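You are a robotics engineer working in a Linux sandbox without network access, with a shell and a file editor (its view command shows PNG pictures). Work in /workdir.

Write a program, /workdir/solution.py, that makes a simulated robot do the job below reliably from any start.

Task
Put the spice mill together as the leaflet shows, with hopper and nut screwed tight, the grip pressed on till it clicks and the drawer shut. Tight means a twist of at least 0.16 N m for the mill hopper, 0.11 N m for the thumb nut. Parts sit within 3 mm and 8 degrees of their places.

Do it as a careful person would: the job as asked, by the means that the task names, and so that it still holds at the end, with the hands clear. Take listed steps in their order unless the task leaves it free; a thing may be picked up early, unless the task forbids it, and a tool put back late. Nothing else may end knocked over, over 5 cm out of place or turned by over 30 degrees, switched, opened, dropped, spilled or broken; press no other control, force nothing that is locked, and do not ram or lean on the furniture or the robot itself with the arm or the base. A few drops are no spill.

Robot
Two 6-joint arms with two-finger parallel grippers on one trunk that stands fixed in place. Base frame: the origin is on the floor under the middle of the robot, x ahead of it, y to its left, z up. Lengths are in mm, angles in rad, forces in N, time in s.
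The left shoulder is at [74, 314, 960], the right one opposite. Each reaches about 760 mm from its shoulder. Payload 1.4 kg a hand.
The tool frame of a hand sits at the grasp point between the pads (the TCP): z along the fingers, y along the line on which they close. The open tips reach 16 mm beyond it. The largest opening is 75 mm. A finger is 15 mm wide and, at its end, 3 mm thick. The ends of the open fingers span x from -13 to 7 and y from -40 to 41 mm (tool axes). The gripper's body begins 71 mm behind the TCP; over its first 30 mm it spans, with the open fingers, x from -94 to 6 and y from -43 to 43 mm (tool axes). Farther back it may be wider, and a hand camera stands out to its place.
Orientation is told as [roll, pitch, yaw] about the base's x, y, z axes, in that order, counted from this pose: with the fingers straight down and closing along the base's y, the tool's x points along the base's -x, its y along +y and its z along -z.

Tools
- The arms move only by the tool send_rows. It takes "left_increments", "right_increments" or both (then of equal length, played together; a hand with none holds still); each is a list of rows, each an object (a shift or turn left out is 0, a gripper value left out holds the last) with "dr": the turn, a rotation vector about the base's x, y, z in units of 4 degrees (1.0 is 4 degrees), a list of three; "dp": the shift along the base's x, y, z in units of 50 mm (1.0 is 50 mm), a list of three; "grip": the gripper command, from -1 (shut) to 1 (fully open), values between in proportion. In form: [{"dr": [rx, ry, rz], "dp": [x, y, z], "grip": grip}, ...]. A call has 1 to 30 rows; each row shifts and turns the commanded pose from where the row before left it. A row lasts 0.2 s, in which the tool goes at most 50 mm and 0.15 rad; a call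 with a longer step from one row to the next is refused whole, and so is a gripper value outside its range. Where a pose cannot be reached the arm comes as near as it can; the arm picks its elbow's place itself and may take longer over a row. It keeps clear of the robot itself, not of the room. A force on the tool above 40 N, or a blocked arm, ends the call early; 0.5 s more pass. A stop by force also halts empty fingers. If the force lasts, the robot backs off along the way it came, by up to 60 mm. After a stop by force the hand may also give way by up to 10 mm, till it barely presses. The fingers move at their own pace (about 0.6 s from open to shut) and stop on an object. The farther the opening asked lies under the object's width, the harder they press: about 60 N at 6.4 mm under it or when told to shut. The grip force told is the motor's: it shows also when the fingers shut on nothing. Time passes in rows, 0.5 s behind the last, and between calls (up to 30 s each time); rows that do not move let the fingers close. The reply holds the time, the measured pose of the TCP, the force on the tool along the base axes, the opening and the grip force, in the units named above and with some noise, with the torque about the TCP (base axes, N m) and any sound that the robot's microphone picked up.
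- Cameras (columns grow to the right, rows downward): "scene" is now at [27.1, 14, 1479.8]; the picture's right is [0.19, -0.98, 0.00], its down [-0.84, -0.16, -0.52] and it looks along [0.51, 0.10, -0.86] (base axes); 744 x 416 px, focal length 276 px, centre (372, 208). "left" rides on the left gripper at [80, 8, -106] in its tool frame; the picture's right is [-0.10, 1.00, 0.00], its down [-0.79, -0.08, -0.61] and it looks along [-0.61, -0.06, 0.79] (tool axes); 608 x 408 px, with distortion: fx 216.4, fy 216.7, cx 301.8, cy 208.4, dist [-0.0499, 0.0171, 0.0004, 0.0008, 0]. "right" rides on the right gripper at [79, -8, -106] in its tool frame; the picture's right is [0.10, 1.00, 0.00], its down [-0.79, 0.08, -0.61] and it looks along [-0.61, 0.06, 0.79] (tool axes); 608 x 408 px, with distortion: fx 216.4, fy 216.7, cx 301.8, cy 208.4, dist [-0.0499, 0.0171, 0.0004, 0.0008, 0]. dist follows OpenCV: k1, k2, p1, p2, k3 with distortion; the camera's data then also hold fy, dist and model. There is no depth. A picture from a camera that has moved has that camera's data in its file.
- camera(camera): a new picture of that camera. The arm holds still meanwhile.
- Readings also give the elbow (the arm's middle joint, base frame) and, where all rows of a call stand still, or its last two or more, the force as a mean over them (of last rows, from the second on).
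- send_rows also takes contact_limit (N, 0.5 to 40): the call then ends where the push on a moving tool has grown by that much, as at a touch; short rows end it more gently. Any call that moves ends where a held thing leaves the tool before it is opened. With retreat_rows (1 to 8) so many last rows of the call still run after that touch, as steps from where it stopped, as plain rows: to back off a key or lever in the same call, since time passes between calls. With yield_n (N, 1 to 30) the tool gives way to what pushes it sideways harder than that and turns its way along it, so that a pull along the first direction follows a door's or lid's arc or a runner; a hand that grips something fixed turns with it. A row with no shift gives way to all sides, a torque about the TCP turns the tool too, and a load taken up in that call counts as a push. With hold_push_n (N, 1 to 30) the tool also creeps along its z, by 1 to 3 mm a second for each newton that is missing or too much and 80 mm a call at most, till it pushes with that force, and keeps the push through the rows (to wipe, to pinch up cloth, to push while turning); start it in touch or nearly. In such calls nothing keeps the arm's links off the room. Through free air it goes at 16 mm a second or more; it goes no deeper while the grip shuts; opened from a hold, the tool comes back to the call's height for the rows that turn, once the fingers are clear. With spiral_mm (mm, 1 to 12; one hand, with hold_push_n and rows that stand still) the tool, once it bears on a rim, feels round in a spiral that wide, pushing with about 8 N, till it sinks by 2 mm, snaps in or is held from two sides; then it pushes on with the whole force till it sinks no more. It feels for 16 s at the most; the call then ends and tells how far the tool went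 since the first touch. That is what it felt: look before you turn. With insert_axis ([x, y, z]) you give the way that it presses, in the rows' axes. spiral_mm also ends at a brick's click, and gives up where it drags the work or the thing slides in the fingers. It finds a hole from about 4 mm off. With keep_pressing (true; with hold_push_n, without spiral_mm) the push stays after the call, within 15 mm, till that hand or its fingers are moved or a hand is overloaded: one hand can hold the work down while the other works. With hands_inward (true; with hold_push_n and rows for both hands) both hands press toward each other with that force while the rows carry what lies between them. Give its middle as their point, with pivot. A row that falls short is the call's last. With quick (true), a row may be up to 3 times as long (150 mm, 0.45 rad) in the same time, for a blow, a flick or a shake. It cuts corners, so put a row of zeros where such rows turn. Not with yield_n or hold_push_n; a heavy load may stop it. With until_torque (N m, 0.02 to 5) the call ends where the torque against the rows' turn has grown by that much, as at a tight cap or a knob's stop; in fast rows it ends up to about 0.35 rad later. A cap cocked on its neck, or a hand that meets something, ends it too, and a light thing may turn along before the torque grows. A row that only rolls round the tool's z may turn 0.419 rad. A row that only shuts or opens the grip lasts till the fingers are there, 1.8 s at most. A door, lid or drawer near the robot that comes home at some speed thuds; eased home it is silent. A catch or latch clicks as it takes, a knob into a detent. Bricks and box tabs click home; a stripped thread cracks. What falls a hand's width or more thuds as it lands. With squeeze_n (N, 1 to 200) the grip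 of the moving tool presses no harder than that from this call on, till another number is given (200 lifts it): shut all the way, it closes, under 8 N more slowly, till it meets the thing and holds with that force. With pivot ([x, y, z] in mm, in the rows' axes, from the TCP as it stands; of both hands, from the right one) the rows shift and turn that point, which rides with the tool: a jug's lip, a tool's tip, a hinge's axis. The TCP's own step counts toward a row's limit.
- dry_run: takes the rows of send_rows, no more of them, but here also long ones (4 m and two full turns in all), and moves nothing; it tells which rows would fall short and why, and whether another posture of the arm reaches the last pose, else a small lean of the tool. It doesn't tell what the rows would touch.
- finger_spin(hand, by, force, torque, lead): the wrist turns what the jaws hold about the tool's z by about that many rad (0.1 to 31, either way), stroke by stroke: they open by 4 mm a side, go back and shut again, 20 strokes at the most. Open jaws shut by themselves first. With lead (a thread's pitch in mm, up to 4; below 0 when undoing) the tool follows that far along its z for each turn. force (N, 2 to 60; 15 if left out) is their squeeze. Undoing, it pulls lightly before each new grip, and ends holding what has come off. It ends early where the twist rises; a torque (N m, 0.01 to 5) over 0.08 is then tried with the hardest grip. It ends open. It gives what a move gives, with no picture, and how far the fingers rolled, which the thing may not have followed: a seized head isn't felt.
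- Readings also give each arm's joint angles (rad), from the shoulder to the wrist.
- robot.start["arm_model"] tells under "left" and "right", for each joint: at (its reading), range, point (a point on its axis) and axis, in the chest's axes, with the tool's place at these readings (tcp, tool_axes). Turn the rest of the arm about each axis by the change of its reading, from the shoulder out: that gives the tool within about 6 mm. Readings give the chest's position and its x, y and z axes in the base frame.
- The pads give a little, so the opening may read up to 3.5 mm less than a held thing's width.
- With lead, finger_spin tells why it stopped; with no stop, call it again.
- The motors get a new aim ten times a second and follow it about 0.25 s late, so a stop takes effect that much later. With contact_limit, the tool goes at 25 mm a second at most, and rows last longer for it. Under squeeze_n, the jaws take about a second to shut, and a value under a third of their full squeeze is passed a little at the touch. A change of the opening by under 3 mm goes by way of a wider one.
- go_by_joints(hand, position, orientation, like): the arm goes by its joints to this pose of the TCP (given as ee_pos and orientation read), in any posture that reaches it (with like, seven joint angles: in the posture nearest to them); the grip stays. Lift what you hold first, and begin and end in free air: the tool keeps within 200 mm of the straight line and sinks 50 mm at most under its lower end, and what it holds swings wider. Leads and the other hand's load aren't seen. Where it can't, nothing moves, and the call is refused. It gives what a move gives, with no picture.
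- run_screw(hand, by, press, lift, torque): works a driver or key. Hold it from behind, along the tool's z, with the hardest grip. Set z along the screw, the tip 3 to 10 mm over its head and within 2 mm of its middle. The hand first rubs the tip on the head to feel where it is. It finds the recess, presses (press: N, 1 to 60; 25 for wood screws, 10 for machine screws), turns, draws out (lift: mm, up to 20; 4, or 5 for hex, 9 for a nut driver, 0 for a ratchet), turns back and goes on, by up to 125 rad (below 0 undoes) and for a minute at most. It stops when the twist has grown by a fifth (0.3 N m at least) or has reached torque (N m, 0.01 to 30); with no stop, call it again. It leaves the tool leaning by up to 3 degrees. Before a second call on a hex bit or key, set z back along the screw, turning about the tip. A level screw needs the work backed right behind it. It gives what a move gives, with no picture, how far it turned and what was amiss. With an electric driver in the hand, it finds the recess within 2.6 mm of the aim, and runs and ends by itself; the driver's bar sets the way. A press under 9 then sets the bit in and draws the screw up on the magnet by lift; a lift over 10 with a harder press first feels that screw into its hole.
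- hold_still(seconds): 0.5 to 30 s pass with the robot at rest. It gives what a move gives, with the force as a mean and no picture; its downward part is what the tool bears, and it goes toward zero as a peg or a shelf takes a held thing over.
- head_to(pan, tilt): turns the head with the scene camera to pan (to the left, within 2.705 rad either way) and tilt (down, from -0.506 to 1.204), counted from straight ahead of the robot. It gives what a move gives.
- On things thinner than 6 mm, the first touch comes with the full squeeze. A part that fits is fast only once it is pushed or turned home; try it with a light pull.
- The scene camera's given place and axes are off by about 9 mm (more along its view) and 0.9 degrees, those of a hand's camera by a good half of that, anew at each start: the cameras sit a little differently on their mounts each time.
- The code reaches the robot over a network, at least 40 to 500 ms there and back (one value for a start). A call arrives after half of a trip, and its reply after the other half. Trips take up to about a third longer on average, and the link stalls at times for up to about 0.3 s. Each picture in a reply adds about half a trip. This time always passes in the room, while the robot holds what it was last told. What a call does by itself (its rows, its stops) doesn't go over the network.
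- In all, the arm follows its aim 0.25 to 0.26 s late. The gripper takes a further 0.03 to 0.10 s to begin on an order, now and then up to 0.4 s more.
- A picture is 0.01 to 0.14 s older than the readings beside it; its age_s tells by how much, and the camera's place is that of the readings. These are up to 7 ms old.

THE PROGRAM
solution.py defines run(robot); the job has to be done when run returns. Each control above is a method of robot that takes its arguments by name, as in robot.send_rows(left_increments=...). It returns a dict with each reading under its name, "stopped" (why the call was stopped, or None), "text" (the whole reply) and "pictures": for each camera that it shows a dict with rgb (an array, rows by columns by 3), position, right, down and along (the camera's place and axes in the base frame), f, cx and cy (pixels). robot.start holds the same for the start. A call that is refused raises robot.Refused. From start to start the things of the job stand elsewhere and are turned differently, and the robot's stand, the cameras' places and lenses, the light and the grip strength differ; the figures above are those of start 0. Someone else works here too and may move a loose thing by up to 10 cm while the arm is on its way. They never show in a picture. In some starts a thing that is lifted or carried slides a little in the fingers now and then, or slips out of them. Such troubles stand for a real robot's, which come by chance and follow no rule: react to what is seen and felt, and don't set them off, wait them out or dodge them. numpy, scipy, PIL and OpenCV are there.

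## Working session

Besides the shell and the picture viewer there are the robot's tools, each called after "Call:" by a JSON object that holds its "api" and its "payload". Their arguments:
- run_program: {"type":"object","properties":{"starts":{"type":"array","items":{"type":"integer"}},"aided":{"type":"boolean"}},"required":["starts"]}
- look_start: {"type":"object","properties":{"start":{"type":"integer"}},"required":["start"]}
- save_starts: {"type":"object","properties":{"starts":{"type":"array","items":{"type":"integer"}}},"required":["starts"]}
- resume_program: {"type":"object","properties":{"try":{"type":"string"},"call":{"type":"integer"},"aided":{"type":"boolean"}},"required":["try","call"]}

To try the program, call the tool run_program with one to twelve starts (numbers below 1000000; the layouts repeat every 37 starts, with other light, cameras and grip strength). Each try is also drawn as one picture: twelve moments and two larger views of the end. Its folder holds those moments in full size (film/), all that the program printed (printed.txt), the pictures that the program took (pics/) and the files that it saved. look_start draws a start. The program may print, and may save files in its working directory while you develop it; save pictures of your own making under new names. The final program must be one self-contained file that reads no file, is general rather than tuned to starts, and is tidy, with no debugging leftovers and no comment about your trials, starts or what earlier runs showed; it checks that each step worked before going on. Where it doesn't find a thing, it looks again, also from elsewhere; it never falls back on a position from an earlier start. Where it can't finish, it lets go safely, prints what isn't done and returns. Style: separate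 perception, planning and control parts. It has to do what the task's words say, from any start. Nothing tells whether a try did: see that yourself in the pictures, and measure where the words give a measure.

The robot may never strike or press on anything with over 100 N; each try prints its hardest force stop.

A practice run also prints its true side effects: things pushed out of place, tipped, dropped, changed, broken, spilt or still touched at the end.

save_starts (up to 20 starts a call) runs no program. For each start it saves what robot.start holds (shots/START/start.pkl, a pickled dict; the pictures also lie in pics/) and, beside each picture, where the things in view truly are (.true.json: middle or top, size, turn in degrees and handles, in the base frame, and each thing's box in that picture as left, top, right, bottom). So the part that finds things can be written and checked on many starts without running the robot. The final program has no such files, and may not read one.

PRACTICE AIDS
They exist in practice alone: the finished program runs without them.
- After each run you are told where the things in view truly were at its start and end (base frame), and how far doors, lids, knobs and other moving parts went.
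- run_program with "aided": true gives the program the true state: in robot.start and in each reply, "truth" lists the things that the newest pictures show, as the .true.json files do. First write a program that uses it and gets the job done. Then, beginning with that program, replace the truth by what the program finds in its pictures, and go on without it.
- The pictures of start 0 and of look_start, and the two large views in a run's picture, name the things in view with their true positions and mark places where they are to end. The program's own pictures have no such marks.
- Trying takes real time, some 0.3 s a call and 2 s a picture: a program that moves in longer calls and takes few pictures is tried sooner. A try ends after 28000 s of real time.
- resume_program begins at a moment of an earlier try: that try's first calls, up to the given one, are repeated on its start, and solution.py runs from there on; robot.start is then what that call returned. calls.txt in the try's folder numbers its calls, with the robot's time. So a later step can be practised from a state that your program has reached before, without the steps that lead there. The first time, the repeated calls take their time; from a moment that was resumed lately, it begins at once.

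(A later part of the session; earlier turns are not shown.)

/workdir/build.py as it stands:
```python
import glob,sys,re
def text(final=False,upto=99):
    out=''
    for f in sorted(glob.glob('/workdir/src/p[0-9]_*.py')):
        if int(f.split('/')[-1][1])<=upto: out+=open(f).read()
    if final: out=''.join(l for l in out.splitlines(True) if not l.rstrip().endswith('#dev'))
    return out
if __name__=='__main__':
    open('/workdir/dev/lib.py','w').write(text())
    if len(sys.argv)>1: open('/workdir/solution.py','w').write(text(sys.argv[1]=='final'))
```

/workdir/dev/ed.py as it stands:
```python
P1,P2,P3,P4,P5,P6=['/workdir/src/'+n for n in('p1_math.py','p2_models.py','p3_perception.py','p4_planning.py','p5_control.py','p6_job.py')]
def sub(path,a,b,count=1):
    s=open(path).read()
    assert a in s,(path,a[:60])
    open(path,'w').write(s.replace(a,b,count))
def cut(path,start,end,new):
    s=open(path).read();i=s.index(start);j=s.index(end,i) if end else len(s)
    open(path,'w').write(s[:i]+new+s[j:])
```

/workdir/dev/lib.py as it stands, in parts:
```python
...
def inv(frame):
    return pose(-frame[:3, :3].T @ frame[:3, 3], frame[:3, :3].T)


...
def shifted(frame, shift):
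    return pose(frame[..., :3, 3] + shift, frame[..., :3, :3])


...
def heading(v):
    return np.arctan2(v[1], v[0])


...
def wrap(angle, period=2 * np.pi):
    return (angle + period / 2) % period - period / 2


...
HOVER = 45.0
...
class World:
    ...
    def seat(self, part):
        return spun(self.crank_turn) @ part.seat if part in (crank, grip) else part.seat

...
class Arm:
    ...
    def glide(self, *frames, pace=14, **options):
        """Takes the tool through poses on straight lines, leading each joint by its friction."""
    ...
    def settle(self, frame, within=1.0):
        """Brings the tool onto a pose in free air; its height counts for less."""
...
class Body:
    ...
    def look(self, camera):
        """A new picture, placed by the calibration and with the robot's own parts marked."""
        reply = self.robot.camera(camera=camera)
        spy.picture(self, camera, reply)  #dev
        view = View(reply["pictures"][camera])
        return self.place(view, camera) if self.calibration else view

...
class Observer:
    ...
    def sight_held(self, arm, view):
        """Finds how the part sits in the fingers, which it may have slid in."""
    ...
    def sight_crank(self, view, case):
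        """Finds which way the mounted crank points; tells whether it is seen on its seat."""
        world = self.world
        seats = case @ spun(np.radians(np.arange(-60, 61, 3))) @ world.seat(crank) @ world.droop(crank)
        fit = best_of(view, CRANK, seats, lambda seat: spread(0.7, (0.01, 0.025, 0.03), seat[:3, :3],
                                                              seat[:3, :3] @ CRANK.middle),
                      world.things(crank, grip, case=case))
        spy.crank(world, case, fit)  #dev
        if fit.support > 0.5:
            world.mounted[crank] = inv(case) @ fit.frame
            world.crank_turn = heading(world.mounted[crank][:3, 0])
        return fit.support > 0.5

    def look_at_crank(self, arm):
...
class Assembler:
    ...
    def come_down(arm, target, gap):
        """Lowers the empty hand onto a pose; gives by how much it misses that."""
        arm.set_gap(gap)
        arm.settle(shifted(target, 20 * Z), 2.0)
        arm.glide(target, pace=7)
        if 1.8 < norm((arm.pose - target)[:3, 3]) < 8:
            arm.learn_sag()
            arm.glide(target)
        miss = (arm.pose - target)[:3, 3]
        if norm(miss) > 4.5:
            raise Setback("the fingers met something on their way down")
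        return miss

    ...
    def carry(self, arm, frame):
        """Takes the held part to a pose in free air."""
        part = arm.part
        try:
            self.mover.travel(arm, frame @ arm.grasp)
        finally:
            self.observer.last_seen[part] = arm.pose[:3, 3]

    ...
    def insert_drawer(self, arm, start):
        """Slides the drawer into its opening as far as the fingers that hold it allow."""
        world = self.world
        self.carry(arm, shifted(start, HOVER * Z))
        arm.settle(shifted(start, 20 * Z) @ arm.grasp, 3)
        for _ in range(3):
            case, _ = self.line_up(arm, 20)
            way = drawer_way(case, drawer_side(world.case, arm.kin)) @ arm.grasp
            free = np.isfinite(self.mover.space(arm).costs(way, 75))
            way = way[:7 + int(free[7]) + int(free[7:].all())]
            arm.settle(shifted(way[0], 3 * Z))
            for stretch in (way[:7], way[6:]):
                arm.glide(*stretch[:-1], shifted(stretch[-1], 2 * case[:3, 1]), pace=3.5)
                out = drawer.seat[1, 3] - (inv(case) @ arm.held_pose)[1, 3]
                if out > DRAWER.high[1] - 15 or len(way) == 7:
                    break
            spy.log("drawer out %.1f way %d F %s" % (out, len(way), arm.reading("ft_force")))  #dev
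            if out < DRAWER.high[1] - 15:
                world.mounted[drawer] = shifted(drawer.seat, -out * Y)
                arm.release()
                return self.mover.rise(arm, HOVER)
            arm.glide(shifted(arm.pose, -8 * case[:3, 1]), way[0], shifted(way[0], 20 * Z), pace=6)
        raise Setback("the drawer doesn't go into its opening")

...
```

```bash
cd /workdir; cp -r src /tmp/src_bak10; cd dev; python3 - <<'E'
from ed import *
sub(P6,"""        arm.settle(shifted(target, 20 * Z), 2.0)
        arm.glide(target, pace=7)
""","""        arm.settle(shifted(target, 20 * Z), 2.0)
        arm.glide(target, pace=3)
""")
sub(P6,"""        self.carry(arm, shifted(start, HOVER * Z))
        arm.settle(shifted(start, 20 * Z) @ arm.grasp, 3)
""","""        self.carry(arm, shifted(start, HOVER * Z))
        self.observer.sight_held(arm, self.body.look(arm.name))
        arm.settle(shifted(start, 20 * Z) @ arm.grasp, 3)
""")
sub(P6,'''        """Finds which way the mounted crank points; tells whether it is seen on its seat."""''',
'''        """Finds which way the mounted crank points; tells whether it is clearly seen on its seat.
        A faint sighting is believed only where it is close to what was expected."""''')
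sub(P6,"""        if fit.support > 0.5:
            world.mounted[crank] = inv(case) @ fit.frame
            world.crank_turn = heading(world.mounted[crank][:3, 0])
        return fit.support > 0.5
""","""        seen = inv(case) @ fit.frame
        if fit.support > 0.5 or (fit.score > 0.2 and abs(wrap(heading(seen[:3, 0]) - world.crank_turn)) < 0.1):
            world.mounted[crank], world.crank_turn = seen, heading(seen[:3, 0])
        return fit.support > 0.5
""")
E
cd ..; diff -r src /tmp/src_bak10; sed -n 1,563p src/p3_perception.py | head -330
```

```text
diff -r src/p6_job.py /tmp/src_bak10/p6_job.py
387,388c387
<         """Finds which way the mounted crank points; tells whether it is clearly seen on its seat.
<         A faint sighting is believed only where it is close to what was expected."""
---
>         """Finds which way the mounted crank points; tells whether it is seen on its seat."""
395,397c394,396
<         seen = inv(case) @ fit.frame
<         if fit.support > 0.5 or (fit.score > 0.2 and abs(wrap(heading(seen[:3, 0]) - world.crank_turn)) < 0.1):
<             world.mounted[crank], world.crank_turn = seen, heading(seen[:3, 0])
---
>         if fit.support > 0.5:
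>             world.mounted[crank] = inv(case) @ fit.frame
>             world.crank_turn = heading(world.mounted[crank][:3, 0])
549c548
<         arm.glide(target, pace=3)
---
>         arm.glide(target, pace=7)
638d636
<         self.observer.sight_held(arm, self.body.look(arm.name))


# ======================================================================================
# Perception
# ======================================================================================

# Each material's colour relative to the board: log brightness, redness and blueness,
# then the spread of these three.
PALETTE = {
    CREAM: (-0.05, 0.00, 0.00, 0.20, 0.025, 0.030),
    SLATE: (-0.33, -0.015, 0.03, 0.20, 0.025, 0.030),
    BLACK: (-1.55, -0.01, 0.06, 0.36, 0.040, 0.055),
    REDWOOD: (-1.15, 0.50, -0.25, 0.33, 0.070, 0.075),
    BEECH: (-0.70, 0.22, -0.34, 0.33, 0.050, 0.085),
    BRASS: (-1.05, 0.26, -1.00, 0.45, 0.085, 0.300),
    RED: (-1.10, 0.95, -0.07, 0.30, 0.190, 0.060),
    IRON: (-1.00, 0.01, -0.015, 0.28, 0.028, 0.038),
    STEEL: (-0.55, 0.02, -0.01, 0.20, 0.032, 0.038),
}


def colour_features(rgb, white):
    logs = np.log(rgb / white + 0.03)
    return np.stack([logs.mean(-1), logs[..., 0] - logs[..., 1], logs[..., 2] - logs[..., 1]], -1)


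def camera_frame(picture):
    axes = np.array([picture["right"], picture["down"], picture["along"]], float).T
    return pose(picture["position"], Rotation.from_matrix(axes).as_matrix())


class View:
    """A picture, the pose it was taken from, and the parts of the robot that stand in it."""

    def __init__(self, picture):
        self.rgb = np.asarray(picture["rgb"], np.float32)
        self.given = self.frame = camera_frame(picture)
        self.focal = np.array([picture["f"], picture.get("fy", picture["f"])])
        self.centre = np.array([picture["cx"], picture["cy"]])
        self.lens = np.array(picture.get("dist", np.zeros(5)), float)
        self.own_hand, self.balls = [], np.zeros((0, 4))
        self.white = self.likeness = self.plain = None

    def seen_from(self, frame):
        other = copy.copy(self)
        other.frame = frame
        return other

    def project(self, points):
        """Pixels of points in the camera's frame."""
        x, y = np.moveaxis(points[..., :2] / np.maximum(points[..., 2:], 1e-3), -1, 0)
        k1, k2, p1, p2, _ = self.lens
        r = x * x + y * y
        gain = 1 + r * (k1 + k2 * r)
        return self.centre + self.focal * np.stack([x * gain + 2 * p1 * x * y + p2 * (r + 2 * x * x),
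                                                    y * gain + 2 * p2 * x * y + p1 * (r + 2 * y * y)], -1)

    def rays(self, pixels):
        matrix = np.array([[self.focal[0], 0, self.centre[0]], [0, self.focal[1], self.centre[1]], Z])
        flat = cv2.undistortPoints(pixels.reshape(-1, 1, 2).astype(float), matrix, self.lens)[:, 0]
        return unit(np.c_[flat, np.ones(len(flat))])

    def inside(self, pixels, border=3):
        return ((pixels > border) & (pixels < np.array(self.rgb.shape[1::-1]) - 1 - border)).all(-1)

    def cast(self, things, rays):
        back = inv(self.frame)
        return cast([(shape, back @ frame) for shape, frame in things] + self.own_hand, rays)

    def open_to(self, points, others):
        """Which points, in the camera's frame, are in the picture with nothing before them."""
        seen = self.inside(self.project(points))
        rays, ranges = unit(points[seen]), norm(points[seen], axis=-1)
        clear = self.cast(others, rays)[0] > ranges
        for *centre, radius in self.balls:
            along = rays @ centre
            clear &= (np.dot(centre, centre) - along ** 2 > radius ** 2) | (along < 0) | (along > ranges)
        seen[seen] = clear
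        return seen

    def free_for(self, shape, points, others):
        """Which points are open to view and not before something of this shape's colours."""
        flat = points.reshape(-1, 3)
        behind = np.isin(self.cast(others, unit(flat))[2], shape.materials)
        return (self.open_to(flat, others) & ~behind).reshape(points.shape[:-1])

    @staticmethod
    def sample(image, pixels, method=cv2.INTER_LINEAR):
        grid = pixels.astype(np.float32).reshape(len(pixels), -1, 2)
        values = cv2.remap(image, grid, None, method, borderMode=cv2.BORDER_REPLICATE)
        return values.reshape(pixels.shape[:-1] + image.shape[2:])

    def balance(self, board, usual=None):
        """Takes the board as white, and rates every pixel's likeness to each material."""
        grid = np.mgrid[-160:161:10, -310:311:10, 0:1].reshape(3, -1).T
        points = apply(inv(self.frame) @ board, grid)
        pixels = self.project(points[self.open_to(points, [])])
        self.white = usual
        if len(pixels) > 150 or usual is None:
            colours = self.sample(self.rgb, pixels) if len(pixels) else self.rgb.reshape(-1, 3)
            ranked = colours[np.argsort(colours.sum(1))]
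            self.white = np.median(ranked[len(ranked) * 6 // 10:], axis=0)
        features = colour_features(cv2.GaussianBlur(self.rgb, (0, 0), 0.6), self.white)
        odds = np.full((len(PALETTE) + 1,) + features.shape[:2], 0.3, np.float32)
        for material, row in PALETTE.items():
            mean, spread = np.float32(row).reshape(2, 3)
            odds[material] = (1 + (((features - mean) / spread) ** 2).sum(-1) / 5) ** -4 / spread.prod()
        self.likeness = like = odds / odds.max(0)
        like[BLACK], like[IRON] = np.maximum(like[[BLACK, IRON]], 0.45 * like[[IRON, BLACK]])
        like[BRASS] = np.maximum(like[BRASS], 0.35 * like[BEECH])
        self.plain = like[[CREAM, SLATE, STEEL]].max(0)


def spread(shift, turn, axes=np.eye(3), lever=(0, 0, 0)):
    """Covariance of a step: shifts and turns along these axes, the turns about a point that
    lies `lever` short of the thing's middle."""
    mixing = np.kron(np.eye(2), axes)
    mixing[:3, 3:] = np.cross(axes.T, lever).T
    return mixing * np.r_[shift * np.ones(3), turn * np.ones(3)] ** 2 @ mixing.T


def apparent(material, facing, rays):
    """The red lacquer shows no colour of its own where it is seen at a flat angle."""
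    return np.where((material == RED) & (abs((facing * rays).sum(-1)) < 0.3), UNKNOWN, material)


def outline(view, shape, frame, others):
    """Visible edge points of a thing: places in the camera's frame, pixels, normals in the
    picture, and the materials on both sides."""
    relative = inv(view.frame) @ frame
    pixel = norm(apply(relative, shape.middle)) / view.focal[0]
    spacing = max(2.5 * pixel, shape.radius / 25)
    edges = [edge for solid in shape.solids for edge in solid.edges(inv(relative)[:3, 3], spacing)]
    points = apply(relative, np.vstack([edge[0] for edge in edges]))
    tangents = np.vstack([edge[1] for edge in edges]) @ relative[:3, :3].T
    things = [(shape, frame)] + others
    seen = view.open_to(points - 0.4 * unit(points), things)
    points, pixels = points[seen], view.project(points[seen])
    if not len(points):
        return points, pixels, pixels, np.zeros((2, 0), int)
    normals = unit(view.project(points + 0.1 * tangents[seen]) - pixels)[:, ::-1] * [1, -1]
    rays = view.rays(np.vstack([pixels - 0.8 * normals, pixels + 0.8 * normals]))
    depth, facing, material, owner, rays = (side.reshape(2, -1, *side.shape[1:])
                                            for side in (*view.cast(things, rays), rays))
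    depth = np.minimum(depth, 1e6)
    real = ((material[0] != material[1]) | ((facing[0] * facing[1]).sum(1) < 0.8)
            | (abs(depth[0] - depth[1]) > 4 + 3 * pixel)) & (owner == 0).any(0)
    real &= ~((owner > 0) & (depth < norm(points, axis=1) + 1)).any(0)
    real &= (owner[0] == owner[1]) | (material[0] != material[1])
    return points[real], pixels[real], normals[real], apparent(material, facing, rays)[:, real]


def edge_peaks(view, pixels, normals, materials, reach):
    """Along each normal: where the picture has edges, and how well each suits the materials."""
    steps = np.arange(-reach - 3, reach + 3.01, 0.5)
    line = pixels[:, None] + steps[:, None] * normals[:, None]
    aside = normals[:, None, ::-1] * [1, -1]
    profile = sum(view.sample(view.rgb, line + k * aside, cv2.INTER_CUBIC) for k in (-1, 0, 1)) / 3
    profile = ndimage.gaussian_filter1d(profile, 1.0, axis=1)
    slope = norm(profile[:, 2:] - profile[:, :-2], axis=2) / np.sqrt(3)
    before, here, after = slope[:, 3:-5], slope[:, 4:-4], slope[:, 5:-3]
    strength = (here / (0.04 * profile[:, 5:-5].mean(2) + 2.5)) ** 2
    weight = np.where((here > before) & (here >= after), strength / (1 + strength), 0)
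    weight *= np.minimum(1, 2 * here / (here.max(1, keepdims=True) + 1e-6))
    width, height = np.array(view.rgb.shape[1::-1]) - 1
    columns, rows = np.moveaxis(np.clip(line.round().astype(int), 0, [width, height]), -1, 0)
    for material, part in zip(materials, (np.s_[:, 1:-9], np.s_[:, 9:-1])):
        like = view.likeness[material[:, None], rows, columns][part]
        weight *= np.where(material[:, None] == UNKNOWN, 1, 0.3 + 0.7 * like)
    finer = 0.25 * (before - after) / np.minimum(before - 2 * here + after, -1e-6)
    return steps[5:-5] + np.clip(finer, -0.5, 0.5), weight


@dataclass
class Fit:
    """A thing's pose; `support` is the share of its edges that the pictures bear out."""
    frame: np.ndarray
    support: float = 0.0
    information: np.ndarray = None
    score: float = 0.0
    floor: float = None
    play: float = 0.0
    odds: float = 1.0


def refine(sights, frame, covariance, widths=(3, 2, 1.3, 0.9, 0.8), floor=None, give=1.4):
    """Draws a pose onto the edges in the pictures.  `sights` are (view, shape, other things);
    the pose keeps to its prior covariance and, if given, within about `give` of the floor height."""
    start, prior, body = frame, np.linalg.inv(covariance + 1e-9 * np.eye(6)), sights[0][1]
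    support, information = 0.0, np.zeros((6, 6))
    for width in widths:
        middle, found = apply(frame, body.middle), []
        for view, shape, others in sights:
            points, pixels, normals, materials = outline(view, shape, frame, others)
            if len(points):
                slope = np.stack([((view.project(points + 0.01 * axis) - pixels) * normals).sum(1)
                                  for axis in view.frame[:3, :3]], 1) / 0.01
                found.append((np.c_[slope, np.cross(apply(view.frame, points) - middle, slope)],
                              *edge_peaks(view, pixels, normals, materials, int(2.5 * width + 1.5))))
        if sum(len(rows) for rows, _, _ in found) < 8:
            return Fit(frame, 0.0, np.zeros((6, 6)))
        rows, offsets, weights = (np.vstack(column) for column in zip(*found))
        held, pull = prior.copy(), -prior @ step_between(start, frame, apply(start, body.middle))
        if floor is not None:
            held[2, 2] += give ** -2
            pull[2] += give ** -2 * (floor - apply(frame, body.corners)[:, 2].min())
        step = np.zeros(6)
        for _ in range(6):
            near = weights * np.exp(-0.5 * ((offsets - (rows @ step)[:, None]) / width) ** 2)
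            total = near.sum(1) + 1e-9
            trust = total / (total + 0.12)
            weighted = rows.T * trust / (3 * width ** 2)
            information = weighted @ rows
            step = np.linalg.solve(information + held, weighted @ ((near * offsets).sum(1) / total) + pull)
        frame, support = stepped(frame, step, middle), trust.mean()
    return Fit(frame, support, information)


class Window:
    """A small upright picture cut out around a point, to be matched with drawings of a thing."""
    HALF, SLIDE = 20, 13

    def __init__(self, view, shape, point, others, slide=SLIDE):
        self.view, self.shape, self.slide = view, shape, slide
        self.point = apply(inv(view.frame), point)
        self.cell = shape.radius / (self.HALF - 3)
        axes = rot(swing(Z, unit(self.point)))
        down, right = np.mgrid[-self.HALF - slide:self.HALF + slide + 1,
                               -self.HALF - slide:self.HALF + slide + 1] * self.cell
        self.grid = self.point + right[..., None] * axes[:, 0] + down[..., None] * axes[:, 1]
        pixels = view.project(self.grid)
        self.like = {m: view.sample(view.likeness[m], pixels) for m in shape.materials}
        self.clear = view.free_for(shape, self.grid, others).astype(np.float32)
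        foreign = 1 - view.sample(view.plain, pixels)
        self.any = np.max([*self.like.values(), 0.5 * foreign], axis=0) * self.clear

    def match(self, frame):
        """Overlap of the thing's drawing with its colours, and the pose slid to the best one."""
        size, inner = 2 * self.HALF + 1, slice(self.slide, self.slide + 2 * self.HALF + 1)
        rays = unit(self.grid[inner, inner].reshape(-1, 3))
        _, facing, material, _ = cast([(self.shape, inv(self.view.frame) @ frame)], rays)
        drawn = apparent(material, facing, rays).reshape(size, size)
        body = (material > 0).astype(np.float32).reshape(size, size)
        band = cv2.dilate(body, np.ones((7, 7), np.uint8)) - body

        def summed(image, mask):
            return cv2.matchTemplate(image, mask.astype(np.float32), cv2.TM_CCORR)

        inside = sum(summed(like * self.clear, drawn == m) for m, like in self.like.items())
        area = 0.8 * summed(self.clear, drawn > 0) + 0.2 * (drawn > 0).sum()
        shares = inside / (area + summed(self.any, band) + 1)
        row, column = np.unravel_index(shares.argmax(), shares.shape)
        ray = unit(self.view.frame[:3, :3] @ self.grid[row + self.HALF, column + self.HALF])
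        return shares[row, column], ray


def overlap(view, shape, frame, others, slide=1):
    """How well the picture's colours bear out a thing at this pose."""
    return max(Window(view, shape, apply(frame, shape.middle), others, slide).match(frame)[0], 0)


def rated(fit, view, shape, others):
    """The fit with its score, in which edges and colours count alike.  Bare steel has so little
    colour that its edges count for more."""
    share = 0.2 if shape.colour == STEEL else 0.5
    fit.score = fit.odds * fit.support ** (1 - share) * overlap(view, shape, fit.frame, others) ** share
    return fit


def right_way_up(view, part, fit, others):
    """A tube has the same outline both ways up, so its inner edges have to decide; for a crank on
    its side, the pale pin has to."""
    if part not in (ring, hopper) and not (part is crank and fit.frame[2, 2] < 0.5):
        return fit
    flip = pose(2 * (CRANK_ARM if part is crank else part.shape.middle)[2] * Z, about(0, np.pi))
    same, reverse = (refine([(view, part.shape, others)], frame, spread(1, 0.01), (2, 1.3, 0.9, 0.8))
                     for frame in (fit.frame, fit.frame @ flip))
    if reverse.support < max(max(fit.support, same.support) + 0.045, 0.6):
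        return fit
    return rated(replace(fit, frame=reverse.frame, support=reverse.support), view, part.shape, others)


def standing(shape, rotation, eye, ray, floor):
    """The pose with this rotation that stands on the floor and has its middle on the ray."""
    height = floor + ((shape.middle - shape.corners) @ rotation[2]).max()
    return pose(eye + ray * (height - eye[2]) / min(ray[2], -0.05) - rotation @ shape.middle, rotation)


def board_edge(board, point):
    """How far a point lies outside the board's nearest edge, and that edge's outward direction."""
    local = apply(inv(board), point)[:2]
    beyond = abs(local) - BOARD.high[:2]
    axis = beyond.argmax()
    return beyond[axis], board[:3, axis] * np.sign(local[axis])


def ways_to_lie(part, board, point):
    """Rotations in which a part may lie here: with the floor, the play in its tilt, and odds."""
    beyond, outward = board_edge(board, point)
    yaws = np.arange(24) * np.pi / 12
    upright = [np.eye(3)] if part.is_round else list(about(2, yaws))
    floor = BOARD_TOP if beyond < 0 else TABLE_TOP
    ways = [(rotation, floor, 0.004, 1.0) for rotation in upright]
    if part is spindle:
        in_block = norm((point - (board @ BLOCK_ON_BOARD)[:3, 3])[:2]) < 60
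        ways = [(np.eye(3), floor + BLOCK_FLOOR, 0.03, 1.0 if in_block else 0.85)]
    rolled = [about(2, yaw) @ about(0, roll) for roll in part.rolls
              for yaw in (yaws[:1] if part.is_round and roll == HEAD else yaws[::2])]
    ways += [(rotation, floor, 0.04, 0.93) for rotation in rolled]
    if -8 < beyond < part.shape.radius and part is not spindle:
        tilts = (0.2, 0.45, 0.75) + part.rolls[:part.is_round] if part is not drawer else (0.18,)
        ways += [(rot(tilt * np.cross(Z, outward)) @ rotation, TABLE_TOP, 0.12, 0.96)
                 for tilt in tilts for rotation in upright]
        ways += [(rotation, TABLE_TOP + BOARD_TOP - floor, 0.004, 0.98) for rotation in upright]
    if abs(beyond) < part.shape.radius and part in (crank, spindle, grip):
        ways += [(rot(0.15 * np.cross(Z, outward)) @ rotation, TABLE_TOP, 0.12, 0.93) for rotation in rolled]
    return ways


def blobs(view, shape, region, others, count):
    """Places in a region (frame, lowest and highest x and y) where the thing's main colour
    gathers in about the thing's size."""
    frame, low, high = region
    cell, height = max(3.0, shape.radius / 8), shape.middle[2] - 3
    grid = np.mgrid[low[0]:high[0]:cell, low[1]:high[1]:cell, height:height + 1][..., 0]
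    grid = apply(frame, np.moveaxis(grid, 0, -1))
    points = apply(inv(view.frame), grid)
    clear, pixels = view.free_for(shape, points, others), view.project(points)
    like = view.sample(view.likeness[shape.colour], pixels) * clear
    size = 0.4 * np.prod(shape.high - shape.low) ** (1 / 3) / cell
```

```bash
cd /workdir/dev; python3 - <<'E'
from ed import *
sub(P6,'''        """Finds which way the mounted crank points; tells whether it is clearly seen on its seat.
        A faint sighting is believed only where it is close to what was expected."""''',
'''        """Finds which way the mounted crank points; tells whether it is clearly seen on its seat.
        Once the grip hides its pin, a faint sighting will do where it is close to what was expected."""''')
sub(P6,"""        if fit.support > 0.5 or (fit.score > 0.2 and abs(wrap(heading(seen[:3, 0]) - world.crank_turn)) < 0.1):
""","""        as_expected = abs(wrap(heading(seen[:3, 0]) - world.crank_turn)) < 0.1
        if fit.support > 0.5 or (grip in world.mounted and as_expected and fit.score > 0.2):
""")
E
cd ..; sed -n 330,563p src/p3_perception.py; sed -n 1,40p src/p1_math.py
```

```text
    size = 0.4 * np.prod(shape.high - shape.low) ** (1 / 3) / cell
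    gathered = ndimage.gaussian_filter(like, size) - ndimage.gaussian_filter(like, 2.5 * size)
    peaks = (gathered == ndimage.maximum_filter(gathered, int(2 * size) + 1)) & clear
    peaks &= gathered > max(0.03, 0.2 * gathered.max())
    return grid[peaks][np.argsort(-gathered[peaks])[:count]]


def rest_on_floor(view, shape, guess, others):
    """Draws a guess at how a thing lies onto the picture, and scores it."""
    fit = refine([(view, shape, others)], guess.frame, spread(6, (guess.play, guess.play, 0.2)),
                 floor=guess.floor)
    fit.floor, fit.play, fit.odds = guess.floor, guess.play, guess.odds
    return rated(fit, view, shape, others)


def sharpened(view, shape, fit, others):
    """From close by a thing's size tells its range, and the camera's height needn't be trusted."""
    prior = spread(12, (fit.play, fit.play, 0.2))
    fits = [refine([(view, shape, others)], fit.frame, prior, widths, fit.floor, 4)
            for widths in ((1.3, 0.9, 0.8), (4, 3, 2, 1.3, 0.9, 0.8))]
    return max((rated(replace(fit, frame=new.frame, support=new.support), view, shape, others) for new in fits),
               key=lambda fit: fit.score)


def detect(view, shape, ways, region, others, count):
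    """Searches a region for a thing; `ways(point)` says how it may lie there."""
    eye, guesses = view.frame[:3, 3], []
    for point in blobs(view, shape, region, others, count):
        window, ray, here = Window(view, shape, point, others), unit(point - eye), []
        for rotation, floor, play, odds in ways(point):
            value, slid = window.match(standing(shape, rotation, eye, ray, floor))
            here.append(Fit(standing(shape, rotation, eye, slid, floor), score=value * odds,
                            floor=floor, play=play, odds=odds))
        here.sort(key=lambda guess: -guess.score)
        tried = 12 if shape is CRANK else 5
        guesses += here[:tried] + [guess for guess in here[tried:] if guess.odds == 1][:1]
    least = 0.72 * max((guess.score for guess in guesses), default=0)
    return [rest_on_floor(view, shape, guess, others) for guess in guesses if guess.score > least]


def visibility(view, shape, frame, others):
    """The share of a thing that is open to view."""
    return view.open_to(apply(inv(view.frame) @ frame, shape.skin(shape.radius / 2)), others).mean()


def locate(views, shape, ways, region, others, count=4):
    """The pose of a thing that all these views bear out best."""
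    found = [fit for view in views for fit in detect(view, shape, ways, region, others, count)
             if within(region, apply(fit.frame, shape.middle))]
    distinct = []
    for fit in sorted(found, key=lambda fit: -fit.score):
        if len(distinct) < 7 and not any(alike(shape, fit.frame, other.frame) for other in distinct):
            distinct.append(fit)
    return max((confirmed(views, shape, fit, others) for fit in distinct),
               key=lambda fit: fit.score * (0.85 if sunk(region, shape, fit) else 1), default=Fit(None))


def sunk(region, shape, fit):
    """Whether a thing would stick in the board."""
    return fit.frame is None or SLAB.distance(apply(inv(region[0]) @ fit.frame, shape.skin(8)), 1).min() < -7


def within(region, point):
    frame, low, high = region
    local = apply(inv(frame), point)[:2]
    return (local > low - 15).all() and (local < high + 15).all()


def alike(shape, a, b):
    middles = apply(np.array([a, b]), shape.middle[None])[:, 0]
    spin = 0 if len(shape.solids) == 1 else angle_between(a[:3, 0], b[:3, 0])
    return norm(middles[0] - middles[1]) < 6 and max(angle_between(a[:3, 2], b[:3, 2]), spin) < 0.15


def confirmed(views, shape, guess, others):
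    """The guess as the best-placed view has it, with the mean score of all that can see it."""
    middle = apply(guess.frame, shape.middle)
    weights = np.array([visibility(view, shape, guess.frame, others) ** 2 * view.focal[0]
                        / norm(middle - view.frame[:3, 3]) for view in views])
    order = [index for index in np.argsort(-weights)[:3] if weights[index] > 0.1]
    if not order:
        return Fit(None)
    best = rest_on_floor(views[order[0]], shape, guess, others)
    scores = [best.score]
    for view in (views[index] for index in order[1:]):
        fit = refine([(view, shape, others)], best.frame, spread(2, 0.02), (2, 1.3, 0.9))
        scores.append(best.odds * rated(fit, view, shape, others).score)
    best.score = np.average(scores, weights=weights[order])
    return best


def track(view, shape, frame, covariance, others, slide=Window.SLIDE):
    """Finds a thing whose pose is known to within a wide covariance."""
    middle, eye = apply(frame, shape.middle), view.frame[:3, 3]
    window = Window(view, shape, middle, others, slide)
    turns = np.linalg.cholesky(covariance[3:, 3:] + 1e-12 * np.eye(3)).T
    ray = unit(middle - eye)
    steps = [np.r_[ray * np.sqrt(ray @ covariance[:3, :3] @ ray), 0, 0, 0]]
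    steps += [np.r_[0, 0, 0, turn] for turn in turns if norm(turn) > 0.03]
    guesses = []
    for step in [np.zeros(6)] + [size * step for step in steps for size in (-1.3, 1.3)]:
        guess = stepped(frame, step, middle)
        value, slid = window.match(guess)
        guesses.append((value, shifted(guess, (slid - ray) * norm(middle + step[:3] - eye))))
    guesses.sort(key=lambda guess: -guess[0])
    fits = [refine([(view, shape, others)], guess, covariance, (4, 3, 3, 2, 1.3, 0.9, 0.8))
            for _, guess in guesses[:3]]
    return max((rated(fit, view, shape, others) for fit in fits), key=lambda fit: fit.score)


def best_of(view, shape, frames, priors, others, count=2):
    """Tries many poses as they are, and refines the best; `priors(frame)` is their covariance."""
    tried = [rated(refine([(view, shape, others)], frame, np.zeros((6, 6)), (1.5,)), view, shape, others)
             for frame in frames]
    tried.sort(key=lambda fit: -fit.score * fit.support)
    fits = [rated(refine([(view, shape, others)], fit.frame, priors(fit.frame), (2, 1.3, 0.9, 0.8)),
                  view, shape, others) for fit in tried[:count]]
    return max(fits, key=lambda fit: fit.score * fit.support)


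def find_fingers(views, gaps, mount):
    """The pose of the fingers in the camera's frame, from pictures with several openings."""
    cuff = [(Shape(box((-110, 20), (-80, 80), (-90, -41), BLACK)), np.eye(4))]
    sights = [(view.seen_from(mount), fingers(gap), cuff) for view, gap in zip(views, gaps)]
    for view, _, _ in sights:
        view.own_hand = []
    fit = refine(sights, np.eye(4), spread((4, 5, 6), 0.004), (7, 6, 5, 4, 3, 2, 1.5, 1, 0.8))
    return Sighting(sights[0][0], sights[0][1], fit)


class Sighting:
    """A fit as the camera has it, with the weight that it deserves in the calibration."""

    def __init__(self, view, shape, fit, wobble=(0.7, 0.002)):
        self.given, self.middle, self.support = view.given, shape.middle, fit.support
        self.seen = inv(view.frame) @ fit.frame
        axes = np.kron(np.eye(2), view.frame[:3, :3])
        sharp = axes.T @ fit.information @ axes
        blur = spread(*wobble, lever=apply(self.seen, shape.middle))
        values, vectors = np.linalg.eigh(sharp @ np.linalg.inv(np.eye(6) + blur @ sharp))
        self.root = np.sqrt(np.maximum(values, 0))[:, None] * vectors.T

    def misfit(self, expected):
        return self.root @ step_between(expected, self.seen, apply(self.seen, self.middle))


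class Calibration:
    """Finds joint errors, camera mounts and the places of case and board that best explain
    all sightings of them."""
    MOUNT, NECK, PLACE = [4, 5, 6] + [0.005] * 3, [7] * 3 + [0.012] * 3, [30, 30, 0.05]

    def __init__(self, arms, case, board):
        self.arms, self.first = arms, {"case": case, "board": board}
        self.places, self.head = dict(self.first), np.eye(4)
        self.sightings = []
        self.scale = np.concatenate([Kinematics.SPREAD, self.MOUNT] * 2 + [self.NECK] + [self.PLACE] * 2)
        self.values = np.zeros(len(self.scale))

    def add(self, camera, thing, sighting):
        self.sightings.append((camera, thing, sighting))

    def adopt(self, values):
        blocks = iter(np.split(values * self.scale, np.cumsum([10, 6, 10, 6, 6, 3])))
        for arm in self.arms.values():
            arm.errors, step = next(blocks), next(blocks)
            arm.mount = stepped(arm.given_mount, step, arm.given_mount[:3, 3])
        self.head = stepped(np.eye(4), next(blocks), np.zeros(3))
        for (thing, frame), (x, y, yaw) in zip(self.first.items(), blocks):
            self.places[thing] = shifted(frame, [x, y, 0]) @ spun(yaw)

    def camera(self, name, given):
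        """Where a camera truly is."""
        if name not in self.arms:
            return given @ self.head
        arm = self.arms[name]
        return arm.true_pose(given @ inv(arm.given_mount)) @ arm.mount

    def misfits(self, values):
        self.adopt(values)
        return np.concatenate([values] + [
            sighting.misfit(inv(self.arms[camera].mount) if thing == "fingers"
                            else inv(self.camera(camera, sighting.given)) @ self.places[thing])
            for camera, thing, sighting in self.sightings])

    def solve(self, rounds=3):
        """Gauss-Newton steps in which sightings that disagree with the rest count for less."""
        count = len(self.values)
        for index in range(rounds):
            misfits = self.misfits(self.values)
            slopes = np.array([self.misfits(self.values + 1e-4 * nudge) - misfits
                               for nudge in np.eye(count)]).T / 1e-4
            step, weights = np.zeros(count), np.ones(len(misfits))
            for _ in range(6):
                step = np.linalg.lstsq(slopes * weights[:, None], -misfits * weights, rcond=None)[0]
                left = ((misfits + slopes @ step)[count:].reshape(-1, 6) ** 2).sum(1)
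                weights[count:] = np.repeat((1 + left / 15) ** -0.5, 6)
            self.values = self.values + step
        return norm(self.misfits(self.values)[count:].reshape(-1, 6), axis=1)


def find_board(view):
    """The board is the bright rectangle of known size on the table."""
    cell = 4.0
    grid = np.moveaxis(np.mgrid[40:900:cell, -750:850:cell, BOARD_TOP:BOARD_TOP + 1][..., 0], 0, -1)
    bright = np.log(view.sample(view.rgb.mean(2), view.project(apply(inv(view.frame), grid))) + 10)
    slopes = np.array(np.gradient(ndimage.gaussian_filter(bright, 1.5)))
    slopes /= norm(slopes, axis=0) + 0.01
    offsets = np.moveaxis(np.mgrid[-100:101, -100:101, 0:1][..., 0], 0, -1) * cell
    rotations, votes = about(2, np.radians(np.arange(-30, 31, 1.5))), []
    for rotation in rotations:
        inside = (abs(offsets @ rotation)[..., :2] < BOARD.high[:2]).all(-1).astype(float)
        votes.append(sum(cv2.filter2D(slope, -1, kernel, borderType=cv2.BORDER_CONSTANT)
                         for slope, kernel in zip(slopes, np.gradient(inside))))
    peaks, fits = np.array(votes) == ndimage.maximum_filter(votes, 5), []
    for turn, row, column in np.argwhere(peaks)[np.argsort(-np.array(votes)[peaks])[:10]]:
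        guess = pose(grid[row, column], rotations[turn])
        view.balance(guess)
        fits.append(refine([(view, BOARD, [])], guess, spread(10, 0.015), (4, 3, 2, 1.3, 0.9)))
    best = max(fits, key=lambda fit: fit.support)
    view.balance(best.frame)
    return best


def find_leaflet(view, board):
    """The places, from the board, in which the leaflet has to be reckoned with: the one where it is
    seen, or else the outermost ones."""
    fit = max((refine([(view, CARD, [])], board @ place, spread((12, 12, 0.01), (1e-4, 1e-4, 0.04)),
                      (4, 3, 2, 1.3, 0.9)) for place in LEAFLET_PLACES), key=lambda fit: fit.support)
    spy.log("leaflet %.2f %s" % (fit.support, (inv(board) @ fit.frame)[:3, 3].round()))  #dev
    return [inv(board) @ fit.frame] if fit.support > 0.72 else LEAFLET_PLACES[[0, -2]]


def levelled(frame, height=BOARD_TOP):
    return pose([*frame[:2, 3], height], about(2, heading(frame[:3, 0])))
"""Assembles the spice mill in the order of its leaflet.

Lengths are in mm, angles in rad, poses are 4 x 4 matrices.  The file has these parts:
geometry, models, perception, planning, control and the job itself.
"""
import copy
import functools
import itertools
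from dataclasses import dataclass, replace

import cv2
import numpy as np
from scipy import ndimage
from scipy.spatial import ConvexHull
from scipy.spatial.distance import cdist
from scipy.spatial.transform import Rotation
import sys; sys.path.insert(0, "/workdir/dev"); import spy; spy.G = globals()  #dev

# ======================================================================================
# Geometry
# ======================================================================================

X, Y, Z = np.eye(3)
norm = np.linalg.norm


def unit(v):
    v = np.asarray(v, float)
    return v / np.maximum(norm(v, axis=-1, keepdims=True), 1e-12)


def rot(vector):
    """Rotation matrix of a rotation vector."""
    return cv2.Rodrigues(np.array(vector, float))[0]


def rotvec(matrix):
    return Rotation.from_matrix(matrix[:3, :3]).as_rotvec()
```

```bash
cd /workdir; python3 build.py final; python3 dev/names.py | grep -v "unused local"; grep -n "spy\|#dev" solution.py; awk 'length>120' solution.py | wc -l; wc -l solution.py; python3 -c "import solution"; cp solution.py /tmp/final_042.py
```

```text
stored, never read set()
lines 2815 longest 120
0
2815 solution.py
```

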